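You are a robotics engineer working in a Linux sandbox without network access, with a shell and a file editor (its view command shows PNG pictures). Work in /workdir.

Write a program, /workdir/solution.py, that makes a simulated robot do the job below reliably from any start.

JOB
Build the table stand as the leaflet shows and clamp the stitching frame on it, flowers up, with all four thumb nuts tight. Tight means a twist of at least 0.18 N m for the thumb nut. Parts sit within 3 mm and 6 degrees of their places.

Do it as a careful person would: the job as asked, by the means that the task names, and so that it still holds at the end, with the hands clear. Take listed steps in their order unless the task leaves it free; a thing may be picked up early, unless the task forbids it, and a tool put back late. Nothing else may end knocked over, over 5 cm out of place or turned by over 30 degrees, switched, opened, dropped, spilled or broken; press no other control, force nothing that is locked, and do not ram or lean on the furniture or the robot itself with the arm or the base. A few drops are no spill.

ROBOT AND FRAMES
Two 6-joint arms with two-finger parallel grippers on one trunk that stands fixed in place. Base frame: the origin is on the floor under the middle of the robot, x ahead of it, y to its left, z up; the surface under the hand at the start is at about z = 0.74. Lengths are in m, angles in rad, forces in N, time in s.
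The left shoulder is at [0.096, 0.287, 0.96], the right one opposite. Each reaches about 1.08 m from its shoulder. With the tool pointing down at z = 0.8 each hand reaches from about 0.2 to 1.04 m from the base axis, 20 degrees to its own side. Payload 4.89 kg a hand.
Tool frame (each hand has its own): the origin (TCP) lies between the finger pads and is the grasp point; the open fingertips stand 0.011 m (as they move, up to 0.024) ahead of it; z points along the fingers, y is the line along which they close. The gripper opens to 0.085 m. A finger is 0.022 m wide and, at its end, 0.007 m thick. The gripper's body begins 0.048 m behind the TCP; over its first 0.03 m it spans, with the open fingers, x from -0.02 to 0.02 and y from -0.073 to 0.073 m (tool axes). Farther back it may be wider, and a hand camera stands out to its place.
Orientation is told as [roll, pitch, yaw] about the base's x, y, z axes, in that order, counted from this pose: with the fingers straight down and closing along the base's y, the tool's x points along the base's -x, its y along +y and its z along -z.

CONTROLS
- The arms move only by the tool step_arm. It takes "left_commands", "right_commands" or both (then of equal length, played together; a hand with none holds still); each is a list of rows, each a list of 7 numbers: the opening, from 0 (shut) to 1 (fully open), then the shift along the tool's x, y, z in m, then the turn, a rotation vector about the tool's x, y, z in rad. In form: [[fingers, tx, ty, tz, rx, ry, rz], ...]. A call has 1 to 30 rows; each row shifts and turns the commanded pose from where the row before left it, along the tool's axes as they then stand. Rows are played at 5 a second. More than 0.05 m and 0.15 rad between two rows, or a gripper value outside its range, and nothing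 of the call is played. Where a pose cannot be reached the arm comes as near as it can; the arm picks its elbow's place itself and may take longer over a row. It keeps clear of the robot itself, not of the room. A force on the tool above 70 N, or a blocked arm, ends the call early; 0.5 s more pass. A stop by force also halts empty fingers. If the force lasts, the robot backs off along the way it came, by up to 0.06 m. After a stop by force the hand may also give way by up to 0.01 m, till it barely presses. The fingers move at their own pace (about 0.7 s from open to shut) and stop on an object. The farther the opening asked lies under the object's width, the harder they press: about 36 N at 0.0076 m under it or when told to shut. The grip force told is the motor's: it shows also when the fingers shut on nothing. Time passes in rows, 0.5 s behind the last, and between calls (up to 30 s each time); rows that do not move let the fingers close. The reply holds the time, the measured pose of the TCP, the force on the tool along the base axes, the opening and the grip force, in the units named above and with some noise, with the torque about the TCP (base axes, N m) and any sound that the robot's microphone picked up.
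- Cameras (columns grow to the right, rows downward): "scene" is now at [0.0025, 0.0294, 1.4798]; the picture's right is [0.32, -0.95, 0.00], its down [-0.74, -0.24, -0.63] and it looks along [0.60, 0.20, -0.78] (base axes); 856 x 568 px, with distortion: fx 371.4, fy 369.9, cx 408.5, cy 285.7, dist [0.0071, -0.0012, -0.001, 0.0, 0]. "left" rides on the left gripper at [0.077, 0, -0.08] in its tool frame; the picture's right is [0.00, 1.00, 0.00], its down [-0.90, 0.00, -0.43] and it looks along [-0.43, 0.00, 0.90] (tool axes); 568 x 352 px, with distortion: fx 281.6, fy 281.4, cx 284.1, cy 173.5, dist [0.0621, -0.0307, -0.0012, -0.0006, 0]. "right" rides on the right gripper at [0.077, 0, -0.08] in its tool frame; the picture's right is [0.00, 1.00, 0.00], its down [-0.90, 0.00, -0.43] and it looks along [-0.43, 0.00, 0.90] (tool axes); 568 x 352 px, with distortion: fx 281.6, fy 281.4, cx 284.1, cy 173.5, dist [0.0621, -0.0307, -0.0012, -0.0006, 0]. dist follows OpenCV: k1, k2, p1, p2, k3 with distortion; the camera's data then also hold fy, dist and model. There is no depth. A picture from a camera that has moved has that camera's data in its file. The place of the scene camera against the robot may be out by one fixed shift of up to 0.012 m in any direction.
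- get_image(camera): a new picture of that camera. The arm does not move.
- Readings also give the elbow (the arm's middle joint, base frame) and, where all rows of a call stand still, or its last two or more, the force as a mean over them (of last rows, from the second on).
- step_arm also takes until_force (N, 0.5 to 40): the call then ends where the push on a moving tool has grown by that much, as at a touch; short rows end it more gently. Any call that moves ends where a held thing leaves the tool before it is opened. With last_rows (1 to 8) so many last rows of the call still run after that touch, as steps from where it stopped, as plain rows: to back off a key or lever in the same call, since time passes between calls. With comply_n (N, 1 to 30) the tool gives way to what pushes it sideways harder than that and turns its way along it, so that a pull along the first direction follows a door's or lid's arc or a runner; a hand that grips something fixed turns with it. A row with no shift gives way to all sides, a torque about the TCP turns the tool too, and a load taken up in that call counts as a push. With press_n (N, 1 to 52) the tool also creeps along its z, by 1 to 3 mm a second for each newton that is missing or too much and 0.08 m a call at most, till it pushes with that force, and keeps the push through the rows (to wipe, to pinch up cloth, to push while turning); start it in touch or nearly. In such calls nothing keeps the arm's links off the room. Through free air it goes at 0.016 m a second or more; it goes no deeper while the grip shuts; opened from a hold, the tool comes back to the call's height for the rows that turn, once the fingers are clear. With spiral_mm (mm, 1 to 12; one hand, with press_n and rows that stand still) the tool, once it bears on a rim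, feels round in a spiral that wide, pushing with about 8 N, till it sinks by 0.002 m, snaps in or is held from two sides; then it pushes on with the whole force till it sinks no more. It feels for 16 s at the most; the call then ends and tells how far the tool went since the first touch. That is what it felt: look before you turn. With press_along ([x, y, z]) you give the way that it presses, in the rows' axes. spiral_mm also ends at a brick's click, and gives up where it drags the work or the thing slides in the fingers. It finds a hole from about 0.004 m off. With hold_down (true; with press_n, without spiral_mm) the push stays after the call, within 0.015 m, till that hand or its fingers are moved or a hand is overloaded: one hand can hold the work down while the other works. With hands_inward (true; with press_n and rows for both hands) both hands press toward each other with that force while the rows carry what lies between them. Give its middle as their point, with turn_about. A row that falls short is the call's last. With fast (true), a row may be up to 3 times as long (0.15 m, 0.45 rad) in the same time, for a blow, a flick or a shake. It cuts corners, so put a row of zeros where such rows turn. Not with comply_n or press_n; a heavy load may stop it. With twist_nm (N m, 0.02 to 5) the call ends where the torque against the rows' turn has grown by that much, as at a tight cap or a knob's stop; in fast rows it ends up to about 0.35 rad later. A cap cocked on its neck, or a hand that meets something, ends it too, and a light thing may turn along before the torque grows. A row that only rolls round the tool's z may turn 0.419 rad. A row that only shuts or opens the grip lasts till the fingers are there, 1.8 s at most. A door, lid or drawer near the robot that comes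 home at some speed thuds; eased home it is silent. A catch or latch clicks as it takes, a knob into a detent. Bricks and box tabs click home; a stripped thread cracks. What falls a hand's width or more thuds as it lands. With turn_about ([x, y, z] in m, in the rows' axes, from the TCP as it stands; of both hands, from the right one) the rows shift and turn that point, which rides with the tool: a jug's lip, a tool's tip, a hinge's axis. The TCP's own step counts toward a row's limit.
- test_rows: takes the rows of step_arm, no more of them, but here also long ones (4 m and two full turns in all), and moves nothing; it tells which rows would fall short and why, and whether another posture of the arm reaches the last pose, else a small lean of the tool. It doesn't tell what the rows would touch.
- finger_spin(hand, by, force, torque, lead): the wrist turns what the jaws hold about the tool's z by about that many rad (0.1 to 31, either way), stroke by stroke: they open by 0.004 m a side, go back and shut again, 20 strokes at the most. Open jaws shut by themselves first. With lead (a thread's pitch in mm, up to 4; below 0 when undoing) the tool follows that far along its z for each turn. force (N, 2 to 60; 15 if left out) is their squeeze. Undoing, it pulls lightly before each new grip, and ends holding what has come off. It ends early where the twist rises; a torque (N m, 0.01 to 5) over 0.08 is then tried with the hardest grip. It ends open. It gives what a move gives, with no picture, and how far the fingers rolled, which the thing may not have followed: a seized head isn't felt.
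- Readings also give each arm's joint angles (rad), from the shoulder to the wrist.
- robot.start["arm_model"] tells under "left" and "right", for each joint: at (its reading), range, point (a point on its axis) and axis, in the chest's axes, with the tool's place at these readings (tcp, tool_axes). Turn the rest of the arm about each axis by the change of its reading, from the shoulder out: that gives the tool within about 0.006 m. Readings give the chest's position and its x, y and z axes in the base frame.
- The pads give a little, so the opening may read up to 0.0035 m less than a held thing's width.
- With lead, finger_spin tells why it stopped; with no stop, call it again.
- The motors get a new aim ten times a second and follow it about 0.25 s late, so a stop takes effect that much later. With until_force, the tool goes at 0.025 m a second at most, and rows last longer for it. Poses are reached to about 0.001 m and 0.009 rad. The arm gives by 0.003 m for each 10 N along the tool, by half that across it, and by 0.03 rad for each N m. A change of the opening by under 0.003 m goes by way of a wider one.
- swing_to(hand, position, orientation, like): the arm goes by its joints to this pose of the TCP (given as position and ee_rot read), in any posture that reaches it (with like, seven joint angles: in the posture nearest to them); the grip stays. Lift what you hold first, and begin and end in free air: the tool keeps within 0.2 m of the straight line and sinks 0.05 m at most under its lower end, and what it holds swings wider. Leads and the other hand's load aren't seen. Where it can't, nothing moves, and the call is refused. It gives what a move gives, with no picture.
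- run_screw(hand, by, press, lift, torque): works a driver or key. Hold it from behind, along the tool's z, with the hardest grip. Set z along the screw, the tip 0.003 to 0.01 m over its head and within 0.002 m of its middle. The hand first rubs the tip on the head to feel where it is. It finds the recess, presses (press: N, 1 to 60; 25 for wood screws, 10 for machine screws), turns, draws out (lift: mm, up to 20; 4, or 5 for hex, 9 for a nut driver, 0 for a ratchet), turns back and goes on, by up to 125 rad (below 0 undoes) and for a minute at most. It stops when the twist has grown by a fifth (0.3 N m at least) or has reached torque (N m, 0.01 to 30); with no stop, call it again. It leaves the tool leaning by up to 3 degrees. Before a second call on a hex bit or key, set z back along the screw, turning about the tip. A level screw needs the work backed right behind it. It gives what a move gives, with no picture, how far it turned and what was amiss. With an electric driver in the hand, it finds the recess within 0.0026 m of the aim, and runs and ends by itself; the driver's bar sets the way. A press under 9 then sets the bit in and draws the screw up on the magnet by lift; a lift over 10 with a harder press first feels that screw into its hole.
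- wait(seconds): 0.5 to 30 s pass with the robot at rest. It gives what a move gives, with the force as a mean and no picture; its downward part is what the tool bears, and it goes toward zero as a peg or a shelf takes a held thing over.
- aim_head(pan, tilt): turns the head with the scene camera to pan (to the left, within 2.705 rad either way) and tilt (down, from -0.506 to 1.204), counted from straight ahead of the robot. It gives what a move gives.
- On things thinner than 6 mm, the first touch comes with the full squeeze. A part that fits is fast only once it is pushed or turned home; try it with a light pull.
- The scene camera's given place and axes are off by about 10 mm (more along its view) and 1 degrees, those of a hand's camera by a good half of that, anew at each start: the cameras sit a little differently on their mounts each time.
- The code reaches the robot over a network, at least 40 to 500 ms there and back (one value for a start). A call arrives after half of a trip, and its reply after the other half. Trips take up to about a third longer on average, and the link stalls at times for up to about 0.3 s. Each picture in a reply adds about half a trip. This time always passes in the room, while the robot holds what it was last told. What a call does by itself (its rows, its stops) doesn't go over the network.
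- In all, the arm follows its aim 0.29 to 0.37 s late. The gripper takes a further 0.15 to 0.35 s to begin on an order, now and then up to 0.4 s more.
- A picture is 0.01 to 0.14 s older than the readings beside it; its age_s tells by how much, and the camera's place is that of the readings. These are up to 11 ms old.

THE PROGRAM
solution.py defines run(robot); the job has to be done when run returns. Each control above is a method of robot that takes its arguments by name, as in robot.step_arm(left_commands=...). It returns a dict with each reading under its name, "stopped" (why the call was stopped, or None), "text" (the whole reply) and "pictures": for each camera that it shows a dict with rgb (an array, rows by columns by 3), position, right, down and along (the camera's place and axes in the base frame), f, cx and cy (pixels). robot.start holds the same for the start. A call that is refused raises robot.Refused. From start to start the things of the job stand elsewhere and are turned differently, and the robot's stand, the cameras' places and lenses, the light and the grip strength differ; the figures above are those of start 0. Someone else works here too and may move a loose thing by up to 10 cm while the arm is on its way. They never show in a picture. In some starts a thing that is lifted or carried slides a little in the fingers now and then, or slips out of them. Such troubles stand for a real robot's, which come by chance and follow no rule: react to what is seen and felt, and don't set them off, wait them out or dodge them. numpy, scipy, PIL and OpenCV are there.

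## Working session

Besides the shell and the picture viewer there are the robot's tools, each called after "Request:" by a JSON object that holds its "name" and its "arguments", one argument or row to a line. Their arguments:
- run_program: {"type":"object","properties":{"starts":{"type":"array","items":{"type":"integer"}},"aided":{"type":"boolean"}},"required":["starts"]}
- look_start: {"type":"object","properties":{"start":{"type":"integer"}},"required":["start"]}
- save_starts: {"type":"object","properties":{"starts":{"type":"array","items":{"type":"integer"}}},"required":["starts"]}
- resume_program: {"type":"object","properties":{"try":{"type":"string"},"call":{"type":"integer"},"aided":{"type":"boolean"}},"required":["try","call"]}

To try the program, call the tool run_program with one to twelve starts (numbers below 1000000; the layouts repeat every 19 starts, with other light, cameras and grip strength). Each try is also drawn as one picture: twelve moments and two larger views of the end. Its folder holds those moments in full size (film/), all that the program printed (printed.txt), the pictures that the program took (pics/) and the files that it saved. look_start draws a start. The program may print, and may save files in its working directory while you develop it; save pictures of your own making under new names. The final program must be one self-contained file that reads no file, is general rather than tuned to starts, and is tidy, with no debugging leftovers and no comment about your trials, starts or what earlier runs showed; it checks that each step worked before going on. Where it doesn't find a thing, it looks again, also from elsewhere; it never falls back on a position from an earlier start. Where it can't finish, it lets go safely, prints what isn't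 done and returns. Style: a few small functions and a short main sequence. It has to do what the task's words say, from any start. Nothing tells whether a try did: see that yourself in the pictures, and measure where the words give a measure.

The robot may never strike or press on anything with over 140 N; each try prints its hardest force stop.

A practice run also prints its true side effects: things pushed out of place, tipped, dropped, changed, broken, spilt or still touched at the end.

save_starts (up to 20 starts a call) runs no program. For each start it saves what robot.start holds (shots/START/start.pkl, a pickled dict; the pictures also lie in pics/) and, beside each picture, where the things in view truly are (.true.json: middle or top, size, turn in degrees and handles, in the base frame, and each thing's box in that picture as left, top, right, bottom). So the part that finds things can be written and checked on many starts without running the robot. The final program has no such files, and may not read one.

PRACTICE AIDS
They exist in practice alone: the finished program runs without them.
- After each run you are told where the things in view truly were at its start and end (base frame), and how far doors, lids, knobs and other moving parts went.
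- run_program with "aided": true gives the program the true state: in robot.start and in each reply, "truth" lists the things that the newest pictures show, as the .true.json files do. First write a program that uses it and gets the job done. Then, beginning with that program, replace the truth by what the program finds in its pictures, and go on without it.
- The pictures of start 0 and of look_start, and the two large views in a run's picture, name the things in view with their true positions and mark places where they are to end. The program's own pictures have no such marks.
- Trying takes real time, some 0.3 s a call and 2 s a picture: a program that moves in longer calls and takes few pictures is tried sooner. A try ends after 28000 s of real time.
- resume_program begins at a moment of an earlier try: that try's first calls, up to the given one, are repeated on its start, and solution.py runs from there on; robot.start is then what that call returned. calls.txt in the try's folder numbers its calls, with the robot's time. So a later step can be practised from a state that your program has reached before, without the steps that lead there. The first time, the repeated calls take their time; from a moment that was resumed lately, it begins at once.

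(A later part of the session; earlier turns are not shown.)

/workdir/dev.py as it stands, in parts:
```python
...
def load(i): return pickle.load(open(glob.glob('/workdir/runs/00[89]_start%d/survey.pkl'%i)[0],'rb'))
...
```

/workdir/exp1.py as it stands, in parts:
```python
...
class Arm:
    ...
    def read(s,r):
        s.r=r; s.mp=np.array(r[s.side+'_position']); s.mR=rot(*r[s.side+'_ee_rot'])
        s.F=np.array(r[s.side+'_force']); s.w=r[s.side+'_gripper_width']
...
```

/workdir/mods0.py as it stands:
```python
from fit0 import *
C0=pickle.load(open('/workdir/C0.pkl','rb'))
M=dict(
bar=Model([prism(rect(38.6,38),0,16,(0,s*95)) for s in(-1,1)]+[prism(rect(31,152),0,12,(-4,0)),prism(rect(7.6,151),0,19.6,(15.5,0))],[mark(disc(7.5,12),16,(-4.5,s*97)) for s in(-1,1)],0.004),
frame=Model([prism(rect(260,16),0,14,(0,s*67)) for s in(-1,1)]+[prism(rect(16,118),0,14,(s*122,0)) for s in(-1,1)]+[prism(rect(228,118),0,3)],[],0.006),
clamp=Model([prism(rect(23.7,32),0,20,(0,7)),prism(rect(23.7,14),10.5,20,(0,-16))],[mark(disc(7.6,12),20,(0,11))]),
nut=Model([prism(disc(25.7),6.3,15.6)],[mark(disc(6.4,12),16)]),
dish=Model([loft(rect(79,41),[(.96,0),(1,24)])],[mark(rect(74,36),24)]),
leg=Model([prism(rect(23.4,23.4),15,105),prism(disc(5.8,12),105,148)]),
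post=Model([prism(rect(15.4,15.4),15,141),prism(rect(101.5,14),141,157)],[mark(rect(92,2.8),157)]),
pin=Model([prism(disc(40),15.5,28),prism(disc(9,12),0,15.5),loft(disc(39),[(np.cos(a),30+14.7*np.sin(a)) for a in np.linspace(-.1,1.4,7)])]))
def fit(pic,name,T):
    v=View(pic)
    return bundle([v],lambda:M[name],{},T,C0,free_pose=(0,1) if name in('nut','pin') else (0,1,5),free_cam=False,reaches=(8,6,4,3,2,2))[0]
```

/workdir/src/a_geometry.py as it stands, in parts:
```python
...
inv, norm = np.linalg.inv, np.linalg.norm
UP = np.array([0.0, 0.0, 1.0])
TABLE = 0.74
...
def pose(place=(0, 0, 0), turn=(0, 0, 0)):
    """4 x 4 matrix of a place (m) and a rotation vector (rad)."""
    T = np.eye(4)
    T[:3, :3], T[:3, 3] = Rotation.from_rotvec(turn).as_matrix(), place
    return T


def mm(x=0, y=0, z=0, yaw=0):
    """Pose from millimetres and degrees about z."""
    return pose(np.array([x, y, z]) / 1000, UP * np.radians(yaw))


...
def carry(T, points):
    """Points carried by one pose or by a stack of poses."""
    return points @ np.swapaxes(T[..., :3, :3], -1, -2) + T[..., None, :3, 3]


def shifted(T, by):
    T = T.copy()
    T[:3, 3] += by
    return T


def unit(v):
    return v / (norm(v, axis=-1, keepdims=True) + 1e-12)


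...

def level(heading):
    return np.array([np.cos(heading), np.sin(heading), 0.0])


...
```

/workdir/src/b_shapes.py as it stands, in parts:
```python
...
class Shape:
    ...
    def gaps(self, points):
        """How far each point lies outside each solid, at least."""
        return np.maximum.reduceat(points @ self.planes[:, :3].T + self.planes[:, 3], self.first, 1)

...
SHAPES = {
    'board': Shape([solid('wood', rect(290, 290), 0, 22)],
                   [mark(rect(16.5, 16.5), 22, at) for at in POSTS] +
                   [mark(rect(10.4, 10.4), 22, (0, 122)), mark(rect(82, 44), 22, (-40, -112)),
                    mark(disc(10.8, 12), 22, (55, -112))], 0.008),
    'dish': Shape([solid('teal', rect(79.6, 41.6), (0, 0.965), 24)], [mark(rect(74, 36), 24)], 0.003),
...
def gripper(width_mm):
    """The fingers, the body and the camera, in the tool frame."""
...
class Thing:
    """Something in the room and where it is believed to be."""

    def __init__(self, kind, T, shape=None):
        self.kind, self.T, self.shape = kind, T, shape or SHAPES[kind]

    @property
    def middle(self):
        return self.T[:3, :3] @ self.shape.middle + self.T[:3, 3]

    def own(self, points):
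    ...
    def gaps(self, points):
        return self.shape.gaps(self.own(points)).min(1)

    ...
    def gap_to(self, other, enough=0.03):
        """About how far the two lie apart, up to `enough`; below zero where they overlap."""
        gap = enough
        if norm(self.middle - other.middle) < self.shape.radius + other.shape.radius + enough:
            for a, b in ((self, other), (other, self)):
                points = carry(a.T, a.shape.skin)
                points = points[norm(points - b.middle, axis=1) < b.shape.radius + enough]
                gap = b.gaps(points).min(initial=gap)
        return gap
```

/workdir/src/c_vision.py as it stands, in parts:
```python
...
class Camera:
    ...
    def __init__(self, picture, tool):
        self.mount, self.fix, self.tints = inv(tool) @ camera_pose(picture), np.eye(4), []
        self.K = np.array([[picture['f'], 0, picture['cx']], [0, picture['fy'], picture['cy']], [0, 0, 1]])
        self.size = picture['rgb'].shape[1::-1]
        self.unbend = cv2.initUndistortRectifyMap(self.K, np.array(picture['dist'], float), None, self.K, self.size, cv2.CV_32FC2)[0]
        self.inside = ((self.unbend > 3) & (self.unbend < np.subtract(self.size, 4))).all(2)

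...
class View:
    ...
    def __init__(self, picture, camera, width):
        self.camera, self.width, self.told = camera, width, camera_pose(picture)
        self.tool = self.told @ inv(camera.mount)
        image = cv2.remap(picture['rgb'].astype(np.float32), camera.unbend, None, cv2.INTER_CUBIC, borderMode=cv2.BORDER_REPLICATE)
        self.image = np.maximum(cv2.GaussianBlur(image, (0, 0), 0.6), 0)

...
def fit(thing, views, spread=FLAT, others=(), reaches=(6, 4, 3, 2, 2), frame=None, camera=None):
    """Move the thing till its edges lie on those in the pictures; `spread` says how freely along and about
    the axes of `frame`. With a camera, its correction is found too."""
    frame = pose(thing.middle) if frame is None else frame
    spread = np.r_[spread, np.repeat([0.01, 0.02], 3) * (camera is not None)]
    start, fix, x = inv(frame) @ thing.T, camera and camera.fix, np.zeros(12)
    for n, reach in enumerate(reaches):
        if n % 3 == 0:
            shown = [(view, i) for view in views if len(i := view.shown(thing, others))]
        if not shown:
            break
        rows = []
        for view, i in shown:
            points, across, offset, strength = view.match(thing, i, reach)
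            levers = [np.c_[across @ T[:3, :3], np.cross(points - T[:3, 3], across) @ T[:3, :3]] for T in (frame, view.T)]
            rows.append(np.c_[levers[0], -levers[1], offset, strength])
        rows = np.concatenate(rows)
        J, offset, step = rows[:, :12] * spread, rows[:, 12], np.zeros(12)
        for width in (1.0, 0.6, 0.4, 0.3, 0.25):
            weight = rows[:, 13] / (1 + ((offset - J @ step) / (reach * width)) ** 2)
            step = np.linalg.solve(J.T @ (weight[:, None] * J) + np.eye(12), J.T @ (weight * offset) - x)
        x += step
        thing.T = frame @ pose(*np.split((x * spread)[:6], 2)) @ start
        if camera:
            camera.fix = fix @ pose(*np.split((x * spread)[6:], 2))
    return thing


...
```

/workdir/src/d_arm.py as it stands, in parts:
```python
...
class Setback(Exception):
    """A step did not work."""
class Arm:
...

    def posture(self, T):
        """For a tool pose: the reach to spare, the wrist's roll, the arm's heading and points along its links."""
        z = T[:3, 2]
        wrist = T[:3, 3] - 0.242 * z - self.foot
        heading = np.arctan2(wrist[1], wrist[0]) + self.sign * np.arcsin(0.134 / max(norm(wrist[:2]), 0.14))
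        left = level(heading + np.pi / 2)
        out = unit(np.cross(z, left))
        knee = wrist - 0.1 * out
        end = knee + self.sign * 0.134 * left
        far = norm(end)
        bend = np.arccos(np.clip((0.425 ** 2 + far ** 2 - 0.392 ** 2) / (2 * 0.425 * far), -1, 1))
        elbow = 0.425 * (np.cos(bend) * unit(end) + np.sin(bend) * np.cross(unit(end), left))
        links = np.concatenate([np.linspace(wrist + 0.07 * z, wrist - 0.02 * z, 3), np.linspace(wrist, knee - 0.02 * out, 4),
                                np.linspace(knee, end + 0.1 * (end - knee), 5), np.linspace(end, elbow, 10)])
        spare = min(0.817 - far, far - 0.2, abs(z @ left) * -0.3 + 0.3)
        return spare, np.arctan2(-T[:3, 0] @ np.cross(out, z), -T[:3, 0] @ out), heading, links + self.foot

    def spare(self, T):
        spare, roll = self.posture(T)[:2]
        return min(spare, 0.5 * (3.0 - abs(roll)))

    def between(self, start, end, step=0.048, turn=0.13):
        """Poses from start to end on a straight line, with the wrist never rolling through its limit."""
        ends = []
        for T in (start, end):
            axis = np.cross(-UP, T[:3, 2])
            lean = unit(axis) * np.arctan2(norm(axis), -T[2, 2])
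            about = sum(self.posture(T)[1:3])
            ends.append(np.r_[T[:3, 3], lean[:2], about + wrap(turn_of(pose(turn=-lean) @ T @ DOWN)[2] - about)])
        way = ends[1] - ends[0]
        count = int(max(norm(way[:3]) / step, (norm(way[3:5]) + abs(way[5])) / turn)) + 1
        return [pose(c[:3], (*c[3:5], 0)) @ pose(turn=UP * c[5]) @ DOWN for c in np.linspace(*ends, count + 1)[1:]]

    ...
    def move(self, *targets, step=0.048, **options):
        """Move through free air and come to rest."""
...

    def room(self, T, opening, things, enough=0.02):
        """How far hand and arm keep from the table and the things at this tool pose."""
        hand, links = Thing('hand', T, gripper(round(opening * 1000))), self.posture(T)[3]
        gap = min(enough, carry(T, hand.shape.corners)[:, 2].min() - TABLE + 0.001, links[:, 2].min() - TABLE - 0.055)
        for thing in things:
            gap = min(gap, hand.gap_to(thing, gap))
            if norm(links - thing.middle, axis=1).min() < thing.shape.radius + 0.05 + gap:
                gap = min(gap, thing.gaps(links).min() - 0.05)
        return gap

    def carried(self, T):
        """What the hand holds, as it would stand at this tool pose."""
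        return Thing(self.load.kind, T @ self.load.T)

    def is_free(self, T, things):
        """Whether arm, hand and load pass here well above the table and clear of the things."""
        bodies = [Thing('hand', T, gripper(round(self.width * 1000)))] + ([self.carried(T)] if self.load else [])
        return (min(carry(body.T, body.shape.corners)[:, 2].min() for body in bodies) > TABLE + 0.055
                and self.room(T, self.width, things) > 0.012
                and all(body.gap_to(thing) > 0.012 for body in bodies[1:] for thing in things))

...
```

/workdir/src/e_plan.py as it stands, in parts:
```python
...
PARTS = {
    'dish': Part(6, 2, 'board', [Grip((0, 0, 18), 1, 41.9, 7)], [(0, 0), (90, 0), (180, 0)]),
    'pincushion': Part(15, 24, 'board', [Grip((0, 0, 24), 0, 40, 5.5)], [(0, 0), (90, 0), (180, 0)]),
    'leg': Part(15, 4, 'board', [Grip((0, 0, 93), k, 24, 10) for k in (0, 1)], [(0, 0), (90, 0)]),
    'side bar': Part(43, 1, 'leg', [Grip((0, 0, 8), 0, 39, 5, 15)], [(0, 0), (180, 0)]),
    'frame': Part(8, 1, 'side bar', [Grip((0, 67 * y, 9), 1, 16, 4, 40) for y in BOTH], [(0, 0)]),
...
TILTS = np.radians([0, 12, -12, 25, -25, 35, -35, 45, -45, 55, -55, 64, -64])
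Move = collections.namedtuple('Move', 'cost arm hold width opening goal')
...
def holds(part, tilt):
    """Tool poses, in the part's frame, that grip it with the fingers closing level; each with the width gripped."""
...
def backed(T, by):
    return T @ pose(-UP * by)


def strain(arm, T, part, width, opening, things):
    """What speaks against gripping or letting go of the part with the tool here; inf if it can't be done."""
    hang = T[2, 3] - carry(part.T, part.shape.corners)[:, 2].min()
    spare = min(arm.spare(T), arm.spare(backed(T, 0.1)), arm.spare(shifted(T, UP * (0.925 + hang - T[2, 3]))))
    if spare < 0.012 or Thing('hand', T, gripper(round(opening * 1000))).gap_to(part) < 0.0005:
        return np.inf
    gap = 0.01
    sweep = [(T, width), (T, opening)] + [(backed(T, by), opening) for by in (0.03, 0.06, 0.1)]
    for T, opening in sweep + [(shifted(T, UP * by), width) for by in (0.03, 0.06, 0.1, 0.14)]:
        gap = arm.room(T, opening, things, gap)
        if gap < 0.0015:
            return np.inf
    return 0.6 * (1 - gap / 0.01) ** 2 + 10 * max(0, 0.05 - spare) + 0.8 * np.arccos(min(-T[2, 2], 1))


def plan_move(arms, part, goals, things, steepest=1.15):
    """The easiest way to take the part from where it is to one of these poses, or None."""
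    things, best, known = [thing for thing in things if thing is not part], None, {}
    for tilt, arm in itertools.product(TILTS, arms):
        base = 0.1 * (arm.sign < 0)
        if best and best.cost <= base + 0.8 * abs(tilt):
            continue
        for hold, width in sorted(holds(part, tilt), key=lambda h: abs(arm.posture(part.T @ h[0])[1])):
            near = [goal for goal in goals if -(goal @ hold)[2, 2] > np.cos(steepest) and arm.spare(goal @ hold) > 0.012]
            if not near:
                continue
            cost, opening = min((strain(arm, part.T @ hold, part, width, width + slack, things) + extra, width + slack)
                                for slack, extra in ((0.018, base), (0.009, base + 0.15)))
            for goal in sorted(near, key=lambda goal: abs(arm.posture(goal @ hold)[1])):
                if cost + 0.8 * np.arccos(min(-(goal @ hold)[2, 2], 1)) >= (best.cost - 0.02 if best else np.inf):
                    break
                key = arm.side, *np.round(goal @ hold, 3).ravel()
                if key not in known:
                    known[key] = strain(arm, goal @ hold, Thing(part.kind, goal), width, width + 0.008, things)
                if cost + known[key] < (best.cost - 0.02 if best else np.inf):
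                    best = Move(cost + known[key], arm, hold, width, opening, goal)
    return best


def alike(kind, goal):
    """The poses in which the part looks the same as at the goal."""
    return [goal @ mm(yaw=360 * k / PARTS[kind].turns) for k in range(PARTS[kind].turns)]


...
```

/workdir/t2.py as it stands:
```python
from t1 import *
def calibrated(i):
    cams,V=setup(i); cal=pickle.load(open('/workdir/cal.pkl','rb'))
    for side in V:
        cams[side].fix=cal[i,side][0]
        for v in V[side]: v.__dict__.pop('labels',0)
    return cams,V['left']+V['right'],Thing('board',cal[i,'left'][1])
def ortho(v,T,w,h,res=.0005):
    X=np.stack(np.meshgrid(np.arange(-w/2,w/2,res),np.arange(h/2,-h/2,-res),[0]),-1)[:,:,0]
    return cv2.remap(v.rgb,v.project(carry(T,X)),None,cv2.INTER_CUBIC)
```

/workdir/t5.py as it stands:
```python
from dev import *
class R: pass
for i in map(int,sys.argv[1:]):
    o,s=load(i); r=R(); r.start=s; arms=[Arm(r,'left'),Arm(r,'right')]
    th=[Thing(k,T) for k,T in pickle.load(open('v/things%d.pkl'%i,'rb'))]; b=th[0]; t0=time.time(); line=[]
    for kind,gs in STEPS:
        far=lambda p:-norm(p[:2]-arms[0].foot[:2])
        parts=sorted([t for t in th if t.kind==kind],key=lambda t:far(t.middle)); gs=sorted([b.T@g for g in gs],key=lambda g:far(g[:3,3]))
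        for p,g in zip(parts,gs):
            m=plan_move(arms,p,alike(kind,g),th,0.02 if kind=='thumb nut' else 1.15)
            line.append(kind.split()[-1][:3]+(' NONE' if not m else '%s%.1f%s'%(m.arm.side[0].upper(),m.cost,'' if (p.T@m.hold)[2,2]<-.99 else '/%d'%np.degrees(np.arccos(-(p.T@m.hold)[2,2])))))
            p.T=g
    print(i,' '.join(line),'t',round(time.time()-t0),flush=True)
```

View /workdir/start0/pics/000_scene.png

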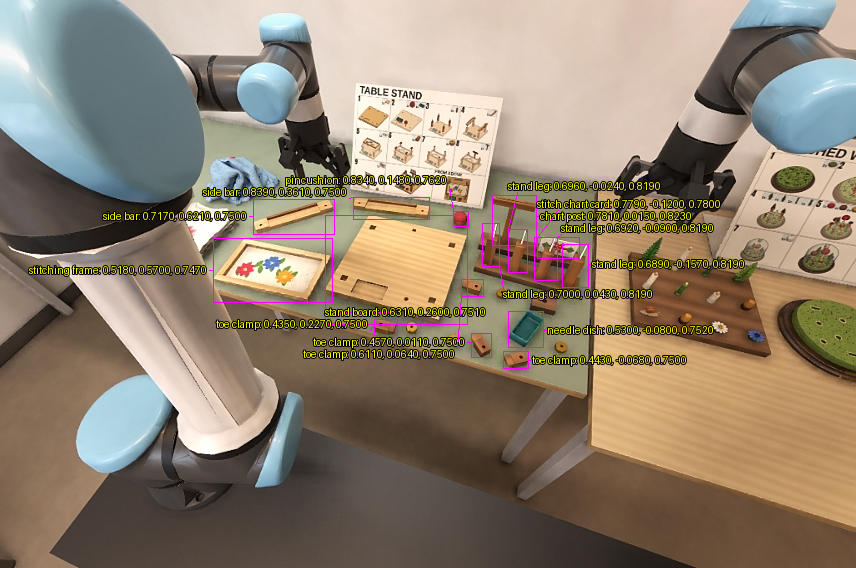

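```bash
cd /workdir && ls runs runs/006* v | head -150; cat exp1.py | head -150
```

```text
runs:
002_start0
003_start0
004_start0
005_start0
006_start0
007_start1
007_start13
007_start3
007_start8
008_start0
008_start1
008_start2
008_start3
008_start4
008_start5
008_start6
008_start7
008_start8
008_start9
009_start10
009_start11
009_start12
009_start13
009_start14
009_start15
009_start16
009_start17
009_start18

runs/006_start0:
bar0a.pkl
bar0b.pkl
bar0c.pkl
bar0d.pkl
bar1a.pkl
bar1b.pkl
bar1c.pkl
bar1d.pkl
calls.txt
cardb.pkl
cardc.pkl
cardd.pkl
clamp0a.pkl
clamp0b.pkl
clamp0c.pkl
clamp0d.pkl
clamp1a.pkl
clamp1b.pkl
clamp1c.pkl
clamp1d.pkl
clamp2a.pkl
clamp2b.pkl
clamp2c.pkl
clamp2d.pkl
clamp3a.pkl
clamp3b.pkl
clamp3c.pkl
clamp3d.pkl
disha.pkl
dishb.pkl
dishc.pkl
dishd.pkl
film
film.png
framea.pkl
frameb.pkl
framec.pkl
framed.pkl
leg0a.pkl
leg0b.pkl
leg0c.pkl
leg0d.pkl
leg1a.pkl
leg1b.pkl
leg1c.pkl
leg1d.pkl
leg2a.pkl
leg2b.pkl
leg2c.pkl
leg2d.pkl
leg3a.pkl
leg3b.pkl
leg3c.pkl
leg3d.pkl
log.txt
nut0a.pkl
nut0b.pkl
nut0c.pkl
nut0d.pkl
nut1a.pkl
nut1b.pkl
nut1c.pkl
nut1d.pkl
nut2a.pkl
nut2b.pkl
nut2c.pkl
nut2d.pkl
nut3a.pkl
nut3b.pkl
nut3c.pkl
nut3d.pkl
pics
pina.pkl
pinb.pkl
pinc.pkl
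pind.pkl
posta.pkl
postb.pkl
postc.pkl
postd.pkl
printed.txt
solution.py

v:
a.png
a.txt
b.png
b.txt
c.png
m0.png
m1.png
m2.png
m3.png
m4.png
prof
s.png
things0.pkl
things1.pkl
things10.pkl
things11.pkl
things12.pkl
things13.pkl
things14.pkl
things15.pkl
things16.pkl
things17.pkl
things18.pkl
things2.pkl
things3.pkl
things4.pkl
things5.pkl
things6.pkl
things7.pkl
things8.pkl
things9.pkl
import time, pickle, os
import numpy as np, cv2
from scipy.spatial.transform import Rotation as Rot
R0=np.diag([-1.,1.,-1.])
def rot(r=0,p=0,y=0): return Rot.from_euler('xyz',[r,p,y]).as_matrix()@R0
class Arm:
    def __init__(s,robot,side):
        s.robot=robot; s.side=side; s.g=1.0; s.read(robot.start); s.sync()
    def read(s,r):
        s.r=r; s.mp=np.array(r[s.side+'_position']); s.mR=rot(*r[s.side+'_ee_rot'])
        s.F=np.array(r[s.side+'_force']); s.w=r[s.side+'_gripper_width']
    def sync(s): s.p=s.mp.copy(); s.R=s.mR.copy()
    def go(s,p=None,R=None,g=None,step=0.045,extra=0,**kw):
        p=s.p if p is None else np.array(p,float); R=s.R if R is None else R
        if g is not None: s.g=g
        rv=Rot.from_matrix(s.R.T@R).as_rotvec()
        n=int(max(1,np.ceil(np.linalg.norm(p-s.p)/step),np.ceil(np.linalg.norm(rv)/0.14)))
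        rows=[];Rc=s.R.copy()
        for i in range(n):
            rows.append([s.g,*(Rc.T@(p-s.p)/n),*(rv/n)]); Rc=Rc@Rot.from_rotvec(rv/n).as_matrix()
        rows+=[[s.g,0,0,0,0,0,0]]*extra
        for k in range(0,len(rows),30):
            r=s.robot.step_arm(**{s.side+'_commands':[[float(x) for x in q] for q in rows[k:k+30]]},**kw)
            s.read(r)
            if r['stopped']: break
        s.p=p.copy(); s.R=R.copy()
        print(s.side,'t',r['time_s'],'err mm',np.round((s.mp-p)*1e3,1),'ang',np.round(Rot.from_matrix(s.mR@R.T).as_rotvec(),4),'F',s.F,'w',s.w,'stop',r['stopped'],list(r.get('pictures',{})))
        if r['stopped']: s.sync()
        return r
    def pic(s,name):
        r=s.robot.get_image(camera=s.side)
        pickle.dump(r,open(name+'.pkl','wb'))
        return r
import builtins,sys,io
sys.path.insert(0,'/workdir')
import fit0
from mods0 import fit,pose,inv,app,pp
LOG=open('log.txt','w')
def print(*a): pass
fit0.print=print
def log(*a): builtins.print(*a,file=LOG,flush=True)
B=pose([0.63194,0.26031,0.76104],[0,0,np.radians(-89.94)]); Z=0.7391
def G(p,yaw):
    T=np.eye(4); T[:3,:3]=rot(0,0,np.radians(yaw)); T[:3,3]=np.array(p)/1000; return T
def goT(A,T,dz=0,**k): return A.go(T[:3,3]+[0,0,dz],T[:3,:3],**k)
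def tail(r): return [l for l in r['text'].split('\n') if not l.startswith(('left_','right_','chest','head','time_s','left joints'))],r['stopped']
def job(A,name,xy,yaw,z0,g,opening,dest,lift,entry,n,press=12,safe=0.95,spiral=3):
    T=pose([xy[0]+.0008,xy[1]+.0003,Z+z0],[0,0,np.radians(yaw)])
    A.go([*A.p[:2],max(A.p[2],safe)],g=1)
    goT(A,T@g,safe-(T@g)[2,3],g=1)
    if name!='card':
        goT(A,T@g,0.07,extra=1); T=fit(A.pic(n+'a')['pictures'][A.side],name,T)
    goT(A,T@g,0.05,g=opening/85,extra=2)
    goT(A,T@g,step=.015,extra=1)
    H=np.eye(4);H[:3,:3]=A.mR;H[:3,3]=A.mp; gg=inv(T)@H
    r=A.go(g=0); log(n,'found',pp(T),'w',A.w,r[A.side+'_finger_force'],'F',A.F,'miss',np.round((H[:3,3]-(T@g)[:3,3])*1e3,1))
    e=g[:3,1]; gg[:3,3]-=e*(e@(gg[:3,3]-g[:3,3])); gg[:3,:3]=g[:3,:3]
    A.go(A.p+[0,0,.02],step=.005)
    D=B@dest@gg; h=max(lift,D[2,3]+entry+.02)
    A.go([*A.p[:2],h],extra=3); log('  F lifted',A.F,A.r[A.side+'_ft_torque']); A.pic(n+'b')
    goT(A,D,h-D[2,3]); goT(A,D,entry+.003,extra=1,step=.02); A.pic(n+'c')
    log('  above',np.round((A.mp-D[:3,3])*1e3,1))
    t=A.r['time_s']
    r=A.go(press_n=press,spiral_mm=spiral); log('  in',np.round((A.mp-D[:3,3])*1e3,1),A.F,round(r['time_s']-t,1),tail(r)); A.sync()
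    if name=='nut':
        for i in range(3):
            t=A.r['time_s']
            r=A.robot.finger_spin(hand=A.side,by=31,force=15,torque=0.25,lead=1.0); A.read(r); A.sync()
            log('  spin',np.round((A.mp-D[:3,3])*1e3,1),A.F,A.w,round(r['time_s']-t,1),tail(r))
            if i==1: break
    A.go(g=opening/85); A.go(A.p+[0,0,.05],step=.015,extra=1); A.pic(n+'d')
def run(robot):
    L=Arm(robot,'left'); Rr=Arm(robot,'right')
    Rr.go([0.45,-0.5,1.06])
    at=lambda x,y,z,yaw=0: pose(np.array([x,y,z])/1000,[0,0,np.radians(yaw)])
    job(L,'dish',(.53,-.08),158,0,G([0,0,35],180),60,at(-40,-112,-6),0.86,.006,'dish',safe=0.9)
    L.go(L.p+[0,0,.1],rot())
    job(L,'pin',(.834,.148),-90,0,G([0,0,41],90),60,at(55,-112,-15),0.88,.015,'pin')
    for i,(xy,s) in enumerate([((.7,.043),(-115,97)),((.696,-.024),(115,97)),((.692,-.09),(-115,-97)),((.689,-.157),(115,-97))]):
        job(L,'leg',xy,-93.8,0.005,G([0,0,107],90),45,at(*s,-15),1.02,.015,'leg%d'%i,safe=0.96)
    job(L,'bar',(.839,.361),7,0,G([0,0,25],-90),55,at(119.5,0,90),0.95,.043,'bar0')
    job(L,'bar',(.717,.621),44,0,G([0,0,25],-90),55,at(-119.5,0,90,180),0.95,.043,'bar1')
    job(L,'frame',(.518,.57),-87,0,G([0,67,29],0),35,at(0,0,102),0.95,.008,'frame')
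    for i,(xy,y,s,gy) in enumerate([((.435,.227),1,(-115,-86,106,180),-90),((.611,.064),176,(115,-86,106,180),-90),((.457,.011),134,(115,86,106,0),90),((.443,-.068),-149,(-115,86,106,0),90)]):
        job(L,'clamp',xy,y,0,G([0,9,29],gy),40,at(*s),0.95,.027,'clamp%d'%i)
        L.go(R=rot())
    for i,(xy,s) in enumerate([((.452,.1694),(-115,-97)),((.451,.069),(115,-97)),((.505,-.158),(115,97)),((.6131,-.0084),(-115,97))]):
        job(L,'nut',xy,-90,0,G([0,0,29],90),42,at(*s,126),0.95,.007,'nut%d'%i,press=6)
        L.go(R=rot())
    job(L,'post',(.781,.015),-90,0.005,G([0,0,167],180),35,at(0,122,-15),1.09,.015,'post',safe=0.98)
    job(L,'card',(.779,-.12),-90,0.008,G([0,0,68],0),22,at(0,122,130),1.02,.012,'card',safe=0.97,press=4)
```

```bash
cd /workdir && cut -c1-330 runs/006_start0/log.txt | tail -60; tail -30 runs/006_start0/printed.txt | cut -c1-300
```

```text
bar0 found (array([840.  , 360.78, 739.1 ]), array([0.  , 0.  , 6.63])) w 0.0391 33.5 F [-3.1  0.1  9.9] miss [-1.  -0.3 -4. ]
  F lifted [ 0.2  0.  -1.5] [-0.02, -0.02, 0.01]
  above [ 0.1 -0.3 44.6]
  in [ 2.3 -1.  28.3] [ 0.  -0.2  6.7] 19.8 (['the left tool went since the first touch: [0.0026, -0.001, -0.005]'], None)
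bar1 found (array([716.91, 621.28, 739.1 ]), array([ 0.  ,  0.  , 44.39])) w 0.0389 35.3 F [-0.3 -0.9  1.1] miss [ 6.4 -1.3 -1.4]
  F lifted [ 0.4 -0.4 -0.4] [-0.04, 0.01, 0.01]
  above [ 3.3 -0.  42.9]
  in [ 3.4 -2.7 43.1] [0.  0.5 7.5] 17.4 (['the left tool went since the first touch: [0.0, -0.0027, 0.0001]'], None)
frame found (array([518.48, 571.33, 739.1 ]), array([  0.  ,   0.  , -86.82])) w 0.0157 35.7 F [0.7 0.1 7.4] miss [-4.5 -1.4 -2.9]
  F lifted [ 0.3 -0.6 -1.2] [-0.06, -0.07, 0.01]
  above [2.4 0.5 8.7]
  in [  3.2   2.1 -34.7] [-0.5  3.5  8.2] 24.2 (['the left tool went since the first touch: [0.0004, 0.0013, -0.0064]'], None)
clamp0 found (array([435.66, 226.63, 739.1 ]), array([0.  , 0.  , 1.41])) w 0.0242 35.7 F [ 0.5 -0.7  0. ] miss [-0.   0.5 -3.1]
  F lifted [ 0.4 -0.4  0.1] [0.03, 0.0, 0.01]
  above [ 0.5 -0.9 28.1]
  in [  2.6  -2.6 -15.4] [-1.8  1.3  7.9] 20.4 (['the left tool went since the first touch: [0.0019, -0.0014, 0.0003]'], None)
clamp1 found (array([612.07,  65.02, 739.1 ]), array([  0.  ,   0.  , 176.63])) w 0.0237 36.2 F [ 0.3 -0.7  0.6] miss [ 6.5  0.1 10.6]
  F lifted [ 0.3 -0.2  0.1] [0.03, 0.01, 0.01]
  above [ 4.9 -0.  32.8]
  in [ 7.1 -0.  32.5] [-2.4  0.8  7.8] 17.0 (['the left tool went since the first touch: [0.0022, 0.0001, -0.0005]'], None)
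clamp2 found (array([457.39,  10.79, 739.1 ]), array([  0.  ,   0.  , 134.04])) w 0.0242 35.6 F [-0.2  0.   0.6] miss [ 1.9 -1.9 -3. ]
  F lifted [-0.3 -0.9  0.2] [0.02, 0.01, 0.0]
  above [ 1.1  3.2 27.8]
  in [ 2.9  4.9 27.2] [ 0.3 -0.1  8.5] 17.6 (['the left tool went since the first touch: [0.0014, 0.0018, -0.0004]'], None)
clamp3 found (array([444.08, -67.82, 739.1 ]), array([  -0.  ,   -0.  , -149.09])) w 0.0241 35.5 F [-0.5  0.2 -0.1] miss [ 0.3  0.2 -3.1]
  F lifted [ 0.1 -0.6 -0.4] [0.02, -0.03, 0.0]
  above [ 0.   0.5 27.2]
  in [  0.9  -2.4 -15.6] [-1.7  2.1  7.5] 20.0 (['the left tool went since the first touch: [0.0008, -0.0028, 0.0003]'], None)
nut0 found (array([452.7 , 169.78, 739.1 ]), array([  0.,   0., -90.])) w 0.0254 35.9 F [-0.6  0.2  0.1] miss [ 1.4 -5.2 -2.7]
  F lifted [-0.1  0.  -0.9] [0.0, 0.01, -0.01]
  above [-0.9 -2.8  9.1]
  in [ 1.7 -3.   7. ] [ 1.2 -0.2  5.1] 17.5 (['the left tool went since the first touch: [0.0027, -0.0004, 0.0002]'], None)
  spin [ 0.2 -0.8  3.6] [-0.4 -0.4  0. ] 0.0384 65.6 (['fingers rolled: 18.151', 'strokes: 7'], None)
  spin [0.8 0.5 2.7] [0.3 0.7 0.1] 0.0384 62.5 (['fingers rolled: 15.708', 'strokes: 6'], None)
nut1 found (array([452.14,  69.41, 739.1 ]), array([  0.,   0., -90.])) w 0.0256 36.0 F [-0.3 -0.4 -0.2] miss [-1.6 -0.4  0.5]
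  F lifted [-0.3 -0.2 -0.6] [-0.01, 0.01, 0.02]
  above [ 1.3 -0.3 18.4]
  in [ 3.9 -2.3 18.4] [0.1 0.1 6.1] 17.0 (['the left tool went since the first touch: [0.0023, -0.0021, -0.0002]'], None)
  spin [ 4.4 -8.2 27. ] [ 0.5 -0.7  0.7] 0.0389 65.2 (['fingers rolled: 18.675', 'strokes: 7'], None)
  spin [ 2.5 -9.6 26.5] [0.2 0.3 0. ] 0.0 30.1 (['heard: thud', 'fingers rolled: 3.142', 'strokes: 2', 'stopped: the grip shut on nothing'], 'the grip shut on nothing')
nut2 found (array([ 506.1 , -157.93,  739.1 ]), array([  0.,   0., -90.])) w 0.0258 36.4 F [0.5 1.3 0.5] miss [-0.1  0.2 -0.4]
  F lifted [ 1.   0.3 -0.6] [0.02, 0.01, 0.0]
  above [ 0.6  0.3 11.3]
  in [2.3 1.3 5.9] [-0.7  1.1  6.4] 17.5 (['the left tool went since the first touch: [0.001, 0.0007, -0.0025]'], None)
  spin [ 3.9 -0.5  3.7] [ 0.2  0.2 -0.5] 0.0 21.5 (['heard: thud', 'fingers rolled: 2.793', 'strokes: 2', 'stopped: the grip shut on nothing'], 'the grip shut on nothing')
  spin [ 3.9 -0.5  3.7] [ 1.6  0.1 -0.5] 0.0 2.1 (['fingers rolled: 0.0', 'strokes: 0', 'stopped: the jaws are shut, and hold nothing'], 'the jaws are shut, and hold nothing')
nut3 found (array([614.94,  -9.41, 739.1 ]), array([  0.,   0., -90.])) w 0.0255 35.8 F [0.3 1.1 0. ] miss [-1.2 -1.  -0.3]
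  F lifted [-0.7 -0.3 -0.6] [-0.01, 0.0, 0.03]
  above [-2.  -0.1  9.6]
  in [1.5 0.9 5.2] [-1.3 -1.1  5.2] 17.5 (['the left tool went since the first touch: [0.0022, 0.0009, -0.001]'], None)
  spin [ 0.4 -0.8  3.6] [-0.3 -1.  -0.3] 0.0384 65.2 (['fingers rolled: 18.151', 'strokes: 7'], None)
  spin [ 0.2 -0.2  1.2] [0.7 0.3 0.4] 0.0389 62.7 (['fingers rolled: 15.708', 'strokes: 6'], None)
post found (array([782.12,  14.94, 744.1 ]), array([  0.  ,   0.  , -89.98])) w 0.0141 35.7 F [ 0.6 -0.1  0.2] miss [-0.  -0.5 -1. ]
  F lifted [-0.3  0.3 -0.2] [0.0, -0.02, -0.02]
  above [-0.4 -0.2 16.3]
  in [ 1.6  0.  -0.7] [-2.4 -0.1  5.2] 18.6 (['the left tool went since the first touch: [0.0021, 0.0006, -0.0007]'], None)
card found (array([ 779.8, -119.7,  747.1]), array([  0.,   0., -90.])) w 0.0014 29.3 F [ 0.7 -0.3  0.3] miss [ 2.7 17.4 -4.3]
  F lifted [-0.8 -0.1  0. ] [0.0, -0.05, 0.0]
  above [-56.2  11.3 -27.4]
  in [ -55.8   11.1 -107. ] [ 0.3 -0.6 -0.1] 24.8 (['the left tool went since the first touch: [-0.0004, 0.0004, -0.0014]'], None)
```

View /workdir/runs/006_start0/film.png

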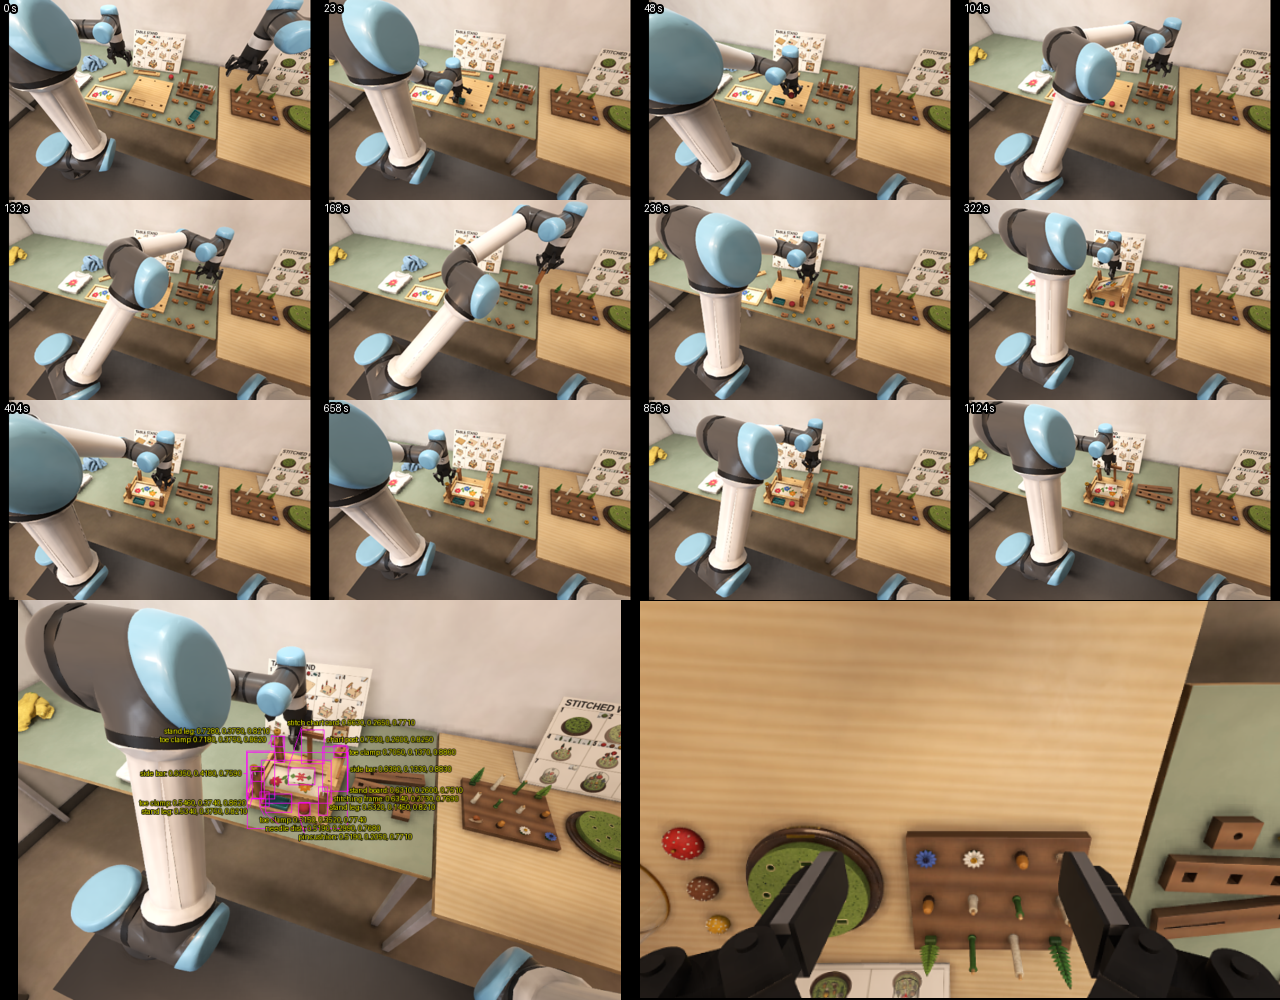

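```bash
cd /workdir && export OMP_NUM_THREADS=1 OPENBLAS_NUM_THREADS=1 && (python t3.py 0 4 5 6 7 8 9 > v/a.txt 2>&1 &) ; python -m cProfile -o v/prof t5.py 13 && python -c "
import pstats; pstats.Stats('v/prof').sort_stats('cumtime').print_stats(28)" | cut -c1-150 | tail -34
```

```text
13 disL0.8/12 pinR1.6/24 legR0.7/12 legL0.7/12 legR0.2 legL0.0 barL0.4 barL0.3 fraL0.2 claL0.3 cla NONE claL0.9/12 claL0.4 nutL0.3 nutL0.6 nutL0.3 nutL0.3 posL1.1/34 carL1.3/34 t 158
   Ordered by: cumulative time
   List reduced from 2217 to 28 due to restriction <28>

   ncalls  tottime  percall  cumtime  percall filename:lineno(function)
    385/1    0.022    0.000  160.326  160.326 {built-in method builtins.exec}
        1    0.006    0.006  160.325  160.325 t5.py:1(<module>)
       19    1.494    0.079  157.493    8.289 /workdir/src/e_plan.py:70(plan_move)
    88674   20.241    0.000  112.391    0.001 /workdir/src/d_arm.py:27(posture)
     4242    0.396    0.000   70.562    0.017 /workdir/src/e_plan.py:55(strain)
368682/163258    0.382    0.000   60.315    0.000 {built-in method builtins.min}
     5895    0.110    0.000   60.111    0.010 /workdir/src/e_plan.py:81(<genexpr>)
    47970    0.444    0.000   59.868    0.001 /workdir/src/d_arm.py:44(spare)
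     8717    3.032    0.000   49.199    0.006 /workdir/src/d_arm.py:107(room)
813768/515037    1.493    0.000   43.046    0.000 {built-in method builtins.sorted}
    28683    0.582    0.000   35.975    0.001 /workdir/src/e_plan.py:83(<lambda>)
   202144    4.271    0.000   25.380    0.000 /workdir/src/b_shapes.py:182(gap_to)
  1247654   10.214    0.000   10.214    0.000 {method 'reduce' of 'numpy.ufunc' objects}
   268742    3.134    0.000    9.976    0.000 /workdir/src/a_geometry.py:43(unit)
    67563    0.309    0.000    7.008    0.000 /workdir/src/b_shapes.py:168(gaps)
   669592    6.164    0.000    6.164    0.000 /workdir/src/b_shapes.py:160(middle)
    67603    2.371    0.000    4.734    0.000 /workdir/src/b_shapes.py:65(gaps)
     3304    0.077    0.000    4.206    0.001 /workdir/src/e_plan.py:77(<lambda>)
    77753    3.316    0.000    4.004    0.000 /workdir/src/a_geometry.py:32(carry)
   354696    0.670    0.000    3.815    0.000 {method 'any' of 'numpy.ndarray' objects}
   357373    0.665    0.000    3.480    0.000 {method 'min' of 'numpy.ndarray' objects}
```

```bash
cd /workdir && cat v/a.txt | cut -c1-260; python - <<'E'
import re
def sub(f,a,b):
    s=open(f).read(); assert s.count(a)==1,(f,a,s.count(a)); open(f,'w').write(s.replace(a,b))
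sub('src/a_geometry.py','''def level(heading):
    return np.array([np.cos(heading), np.sin(heading), 0.0])
''','''def cross(a, b):
    return a[..., [1, 2, 0]] * b[..., [2, 0, 1]] - a[..., [2, 0, 1]] * b[..., [1, 2, 0]]


def level(heading):
    return np.cos(np.subtract.outer(heading, (0, np.pi / 2, 0))) * (1, 1, 0)


def lean_of(T):
    """How far the z axis is from plumb."""
    return np.arccos(np.minimum(abs(T[..., 2, 2]), 1))
''')
sub('src/a_geometry.py','''    T = T.copy()
    T[:3, 3] += by
''','''    T = T.copy()
    T[..., :3, 3] += by
''')
sub('src/b_shapes.py','''        self.kind, self.T, self.shape = kind, T, shape or SHAPES[kind]

    @property
    def middle(self):
        return self.T[:3, :3] @ self.shape.middle + self.T[:3, 3]
''','''        self.kind, self.shape, self.on = kind, shape or SHAPES[kind], on
        self.move_to(T)

    def move_to(self, T):
        self.T, self.middle = T, T[:3, :3] @ self.shape.middle + T[:3, 3]
        self.skin = carry(T, self.shape.skin)
        self.low, self.high = self.skin.min(0), self.skin.max(0)
''')
sub('src/b_shapes.py','def __init__(self, kind, T, shape=None):','def __init__(self, kind, T, shape=None, on=None):')
sub('src/b_shapes.py','''        gap = enough
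        if norm(self.middle - other.middle) < self.shape.radius + other.shape.radius + enough:
            for a, b in ((self, other), (other, self)):
                points = carry(a.T, a.shape.skin)
                points = points[norm(points - b.middle, axis=1) < b.shape.radius + enough]
                gap = b.gaps(points).min(initial=gap)
        return gap
''','''        return other.gap_from(self.skin, self.gap_from(other.skin, enough)) if self.is_near(other, enough) else enough

    def is_near(self, other, gap):
        return max(*(self.low - other.high), *(other.low - self.high)) < gap

    def gap_from(self, points, enough):
        points = points[((points > self.low - enough) & (points < self.high + enough)).all(1)]
        return min(self.gaps(points).min(), enough) if len(points) else enough
''')
sub('src/c_vision.py',"thing.T = frame @ pose(*np.split((x * spread)[:6], 2)) @ start","thing.move_to(frame @ pose(*np.split((x * spread)[:6], 2)) @ start)")
s=open('src/d_arm.py').read()
a=s.index('    def posture'); b=s.index('    def between')
s=s[:a]+'''    def posture(self, T):
        """For tool poses: the reach to spare, the wrist's roll, the arm's heading, and its joints from the hand to the elbow."""
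        x, z = T[..., :3, 0], T[..., :3, 2]
        wrist = T[..., :3, 3] - 0.242 * z - self.foot
        heading = np.arctan2(wrist[..., 1], wrist[..., 0]) + self.sign * np.arcsin(0.134 / np.maximum(norm(wrist[..., :2], axis=-1), 0.14))
        left = level(heading + np.pi / 2)
        out = unit(cross(z, left))
        knee = wrist - 0.1 * out
        end = knee + self.sign * 0.134 * left
        far = norm(end, axis=-1)
        bend = np.arccos(np.clip((0.425 ** 2 + far ** 2 - 0.392 ** 2) / (2 * 0.425 * far), -1, 1))[..., None]
        elbow = 0.425 * unit(np.cos(bend) * end + np.sin(bend) * cross(end, left))
        spare = np.min([0.817 - far, far - 0.2, 0.3 - 0.3 * abs((z * left).sum(-1))], 0)
        roll = np.arctan2(-(x * cross(out, z)).sum(-1), -(x * out).sum(-1))
        return spare, roll, heading, np.stack([wrist + 0.07 * z, wrist - 0.02 * z, knee - 0.02 * out, end, elbow], -2) + self.foot

    def spare(self, T):
        spare, roll = self.posture(T)[:2]
        return np.minimum(spare, 0.5 * (3.0 - abs(roll)))

'''+s[b:]
a=s.index('    def room'); b=s.index('    def carried')
s=s[:a]+'''    def room(self, poses, openings, things, enough, least):
        """How far hand and arm keep from the table and the things at these tool poses; no closer look below `least`."""
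        joints = self.posture(poses)[3]
        links = np.linspace(joints[:, :-1], joints[:, 1:], 7).reshape(-1, 3)
        gap = min(enough, links[:, 2].min() - TABLE - 0.055, *(thing.gap_from(links, 0.05 + enough) - 0.05 for thing in things))
        for T, opening in zip(poses, openings):
            if gap < least:
                break
            hand = Thing('hand', T, gripper(round(opening * 1000)))
            gap = min(gap, hand.low[2] - TABLE + 0.001, *(hand.gap_to(thing, gap) for thing in things))
        return gap

'''+s[b:]
a=s.index('    def is_free'); 
s=s[:a]+'''    def is_free(self, poses, things):
        """Whether arm, hand and load pass these poses well above the table and clear of the things."""
        loads = [self.carried(T) for T in poses if self.load]
        return (min([poses[:, 2, 3].min() - 0.025] + [load.low[2] for load in loads]) > TABLE + 0.045
                and self.room(poses, itertools.repeat(max(self.width, self.opening)), things, 0.013, 0.012) > 0.012
                and all(load.gap_to(thing, 0.013) > 0.012 for load in loads for thing in things))

    def travel(self, target, things):
        """Go up, across and down to the target, no higher than the things on the way ask for."""
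        lowest = min(self.aim[2, 3], target[2, 3])
        for height in np.arange(lowest, 1.25, 0.02):
            up, over = (shifted(T, UP * max(0, height - T[2, 3])) for T in (self.aim, target))
            way = np.array([up] + self.between(up, over, 0.02, 0.15))
            if self.is_free(way, things):
                log('   travel', self.side, round(height, 3), 'spare', self.posture(way)[0].min().round(3), level=2)
                return self.move(*[T for T in (up, over) if height > lowest], target)
        raise Setback(f'no free way for the {self.side} arm')
'''
open('src/d_arm.py','w').write(s)
s=open('src/e_plan.py').read()
a=s.index('def strain'); b=s.index('def alike')
s=s[:a]+'''def strain(arm, T, part, width, opening, things):
    """What speaks against gripping or letting go of the part with the tool here; inf if it can't be done."""
    poses = np.array([T, T] + [backed(T, by) for by in (0.03, 0.06, 0.1)] + [shifted(T, UP * by) for by in (0.03, 0.06, 0.1, 0.14)])
    spare = arm.spare(np.r_[poses, [shifted(T, UP * (0.925 - part.low[2]))]]).min()
    if spare < 0.012 or Thing('hand', T, gripper(round(opening * 1000))).gap_to(part, 0.001) < 0.0005:
        return np.inf
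    gap = arm.room(poses, [width] + [opening] * 4 + [width] * 4, things, 0.01, 0.0015)
    return np.inf if gap < 0.0015 else 0.6 * (1 - gap / 0.01) ** 2 + 10 * max(0, 0.05 - spare) + 0.8 * lean_of(T)


def plan_move(arms, part, goals, things, steepest=1.15):
    """The easiest way to take the part from where it is to one of these poses, or None."""
    things, best, bound, known = [thing for thing in things if thing is not part], None, np.inf, {}
    near_part, near_goal = ([t for t in things if t.is_near(Thing(part.kind, T), 0.3)] for T in (part.T, goals[0]))
    for tilt, arm in itertools.product(TILTS, arms):
        for hold, width in sorted(holds(part, tilt), key=lambda hold: (part.T @ hold[0])[:3, 0] @ (arm.foot - part.middle) > 0):
            ends, cost = goals @ hold, 0.1 * (arm.sign < 0)
            least = 0.8 * lean_of(ends)
            if cost + 0.8 * lean_of(part.T @ hold) + least.min() >= bound:
                continue
            fit_for = np.flatnonzero((-ends[:, 2, 2] > np.cos(steepest)) & (arm.spare(ends) > 0.012))
            if not len(fit_for):
                continue
            narrow = strain(arm, part.T @ hold, part, width, width + 0.009, near_part) + 0.15
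            if cost + narrow - 0.15 + least.min() >= bound:
                continue
            pick, opening = min((narrow, width + 0.009), (strain(arm, part.T @ hold, part, width, width + 0.018, near_part), width + 0.018))
            for k in fit_for[np.argsort(abs(arm.posture(ends[fit_for])[1]))]:
                key = arm.side, *np.round(ends[k], 3).ravel()
                if cost + pick + least[k] < bound and key not in known:
                    known[key] = strain(arm, ends[k], Thing(part.kind, goals[k]), width, width + 0.008, near_goal)
                if cost + pick + known.get(key, np.inf) < bound:
                    best = Move(cost + pick + known[key], arm, hold, width, opening, goals[k])
                    bound = best.cost - 0.04
    return best


'''+s[b:]
s=s.replace("return [goal @ mm(yaw=360 * k / PARTS[kind].turns) for k in range(PARTS[kind].turns)]","return np.array([goal @ mm(yaw=360 * k / PARTS[kind].turns) for k in range(PARTS[kind].turns)])")
open('src/e_plan.py','w').write(s)
sub('t5.py','p.T=g','p.move_to(g)')
E
export OMP_NUM_THREADS=1 OPENBLAS_NUM_THREADS=1; python -m cProfile -o v/prof t5.py 13 && python -c "
import pstats; pstats.Stats('v/prof').sort_stats('cumtime').print_stats(14)" | cut -c1-120 | tail -16
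```

```text
0 lf 47|18 ; leg 72|28 ; pos 70|20 ; fram 50|[(15, 0)] ; bar 89 89|40 ; dish 69|29 ; pinc 80|29 ; hold 79|43 ; clam 75 74 72 69|43 ; nut 68 67 65 57|23 t 29
4 lf 44|13 ; leg 73|26 ; pos 64|20 ; fram 79| ; bar 87 83|41 ; dish 76|23 ; pinc 78|31 ; hold 78|37 ; clam 78 76 70 70|33 ; nut 71 67 65 60|33 t 27
5 lf 45|16 ; leg 78|24 ; pos 65|22 ; fram 78| ; bar 83 83|36 ; dish 78|26 ; pinc 79|30 ; hold 84|36 ; clam 76 74 72 68|38 ; nut 69 67 66 64|37 t 25
6 lf 46| ; leg 79|24 ; pos 64|20 ; fram 50|[(9, 0)] ; bar 88 85|32 ; dish 77|33 ; pinc 81|30 ; hold 81|33 ; clam 75 75 73 73|39 ; nut 68 67 66 60|37 t 28
7 lf 42|28 ; leg 75|26 ; pos 60|18 ; fram 77| ; bar 89 85|43 ; dish 75|31 ; pinc 69|30 ; hold 81|28 ; clam 67 66 64 37|35[(612, 144)] ; nut 73 65 64 62|23 t 26
8 lf 51|18 ; leg 75|26 ; pos 63|15 ; fram 73| ; bar 86 81|34 ; dish 73|19 ; pinc 74|28 ; hold 78|33 ; clam 74 73 68 68|36 ; nut 73 72 72 67|20 t 24
9 lf 38|11 ; leg 71|23 ; pos 59|21 ; fram 77| ; bar 84 83|28 ; dish 70|27 ; pinc 78|30 ; hold 80|33 ; clam 78 74 74 69|42 ; nut 70 69 68 67|21 t 27
13 disL0.7/12 pinR1.5/24 legR0.7/12 legL0.7/12 legR0.2 legL0.0 barL0.4 barL0.3 fraL0.2 claL0.3 cla NONE claL0.9/12 claL0.4 nutL0.3 nutL0.6 nutL0.3 nutL0.3 posL1.1/34 carL1.3/34 t 11
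    385/1    0.012    0.000   12.953   12.953 {built-in method builtins.exec}
        1    0.003    0.003   12.953   12.953 t5.py:1(<module>)
       19    0.260    0.014   10.672    0.562 /workdir/src/e_plan.py:65(plan_move)
     1647    0.096    0.000    6.399    0.004 /workdir/src/e_plan.py:55(strain)
      744    0.161    0.000    4.083    0.005 /workdir/src/d_arm.py:106(room)
27784/3136    0.099    0.000    2.767    0.001 {built-in method builtins.sorted}
     8394    0.449    0.000    2.633    0.000 /workdir/src/e_plan.py:33(holds)
    95447    0.075    0.000    2.427    0.000 /workdir/src/b_shapes.py:184(gap_to)
    472/1    0.012    0.000    2.205    2.205 <frozen importlib._bootstrap>:1349(_find_and_load)
    471/1    0.007    0.000    2.205    2.205 <frozen importlib._bootstrap>:1304(_find_and_load_unlocked)
    450/1    0.007    0.000    2.204    2.204 <frozen importlib._bootstrap>:911(_load_unlocked)
    365/1    0.005    0.000    2.204    2.204 <frozen importlib._bootstrap_external>:1017(exec_module)
   1108/3    0.021    0.000    2.203    0.734 <frozen importlib._bootstrap>:480(_call_with_frames_removed)
        1    0.001    0.001    2.202    2.202 /workdir/dev.py:1(<module>)
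```

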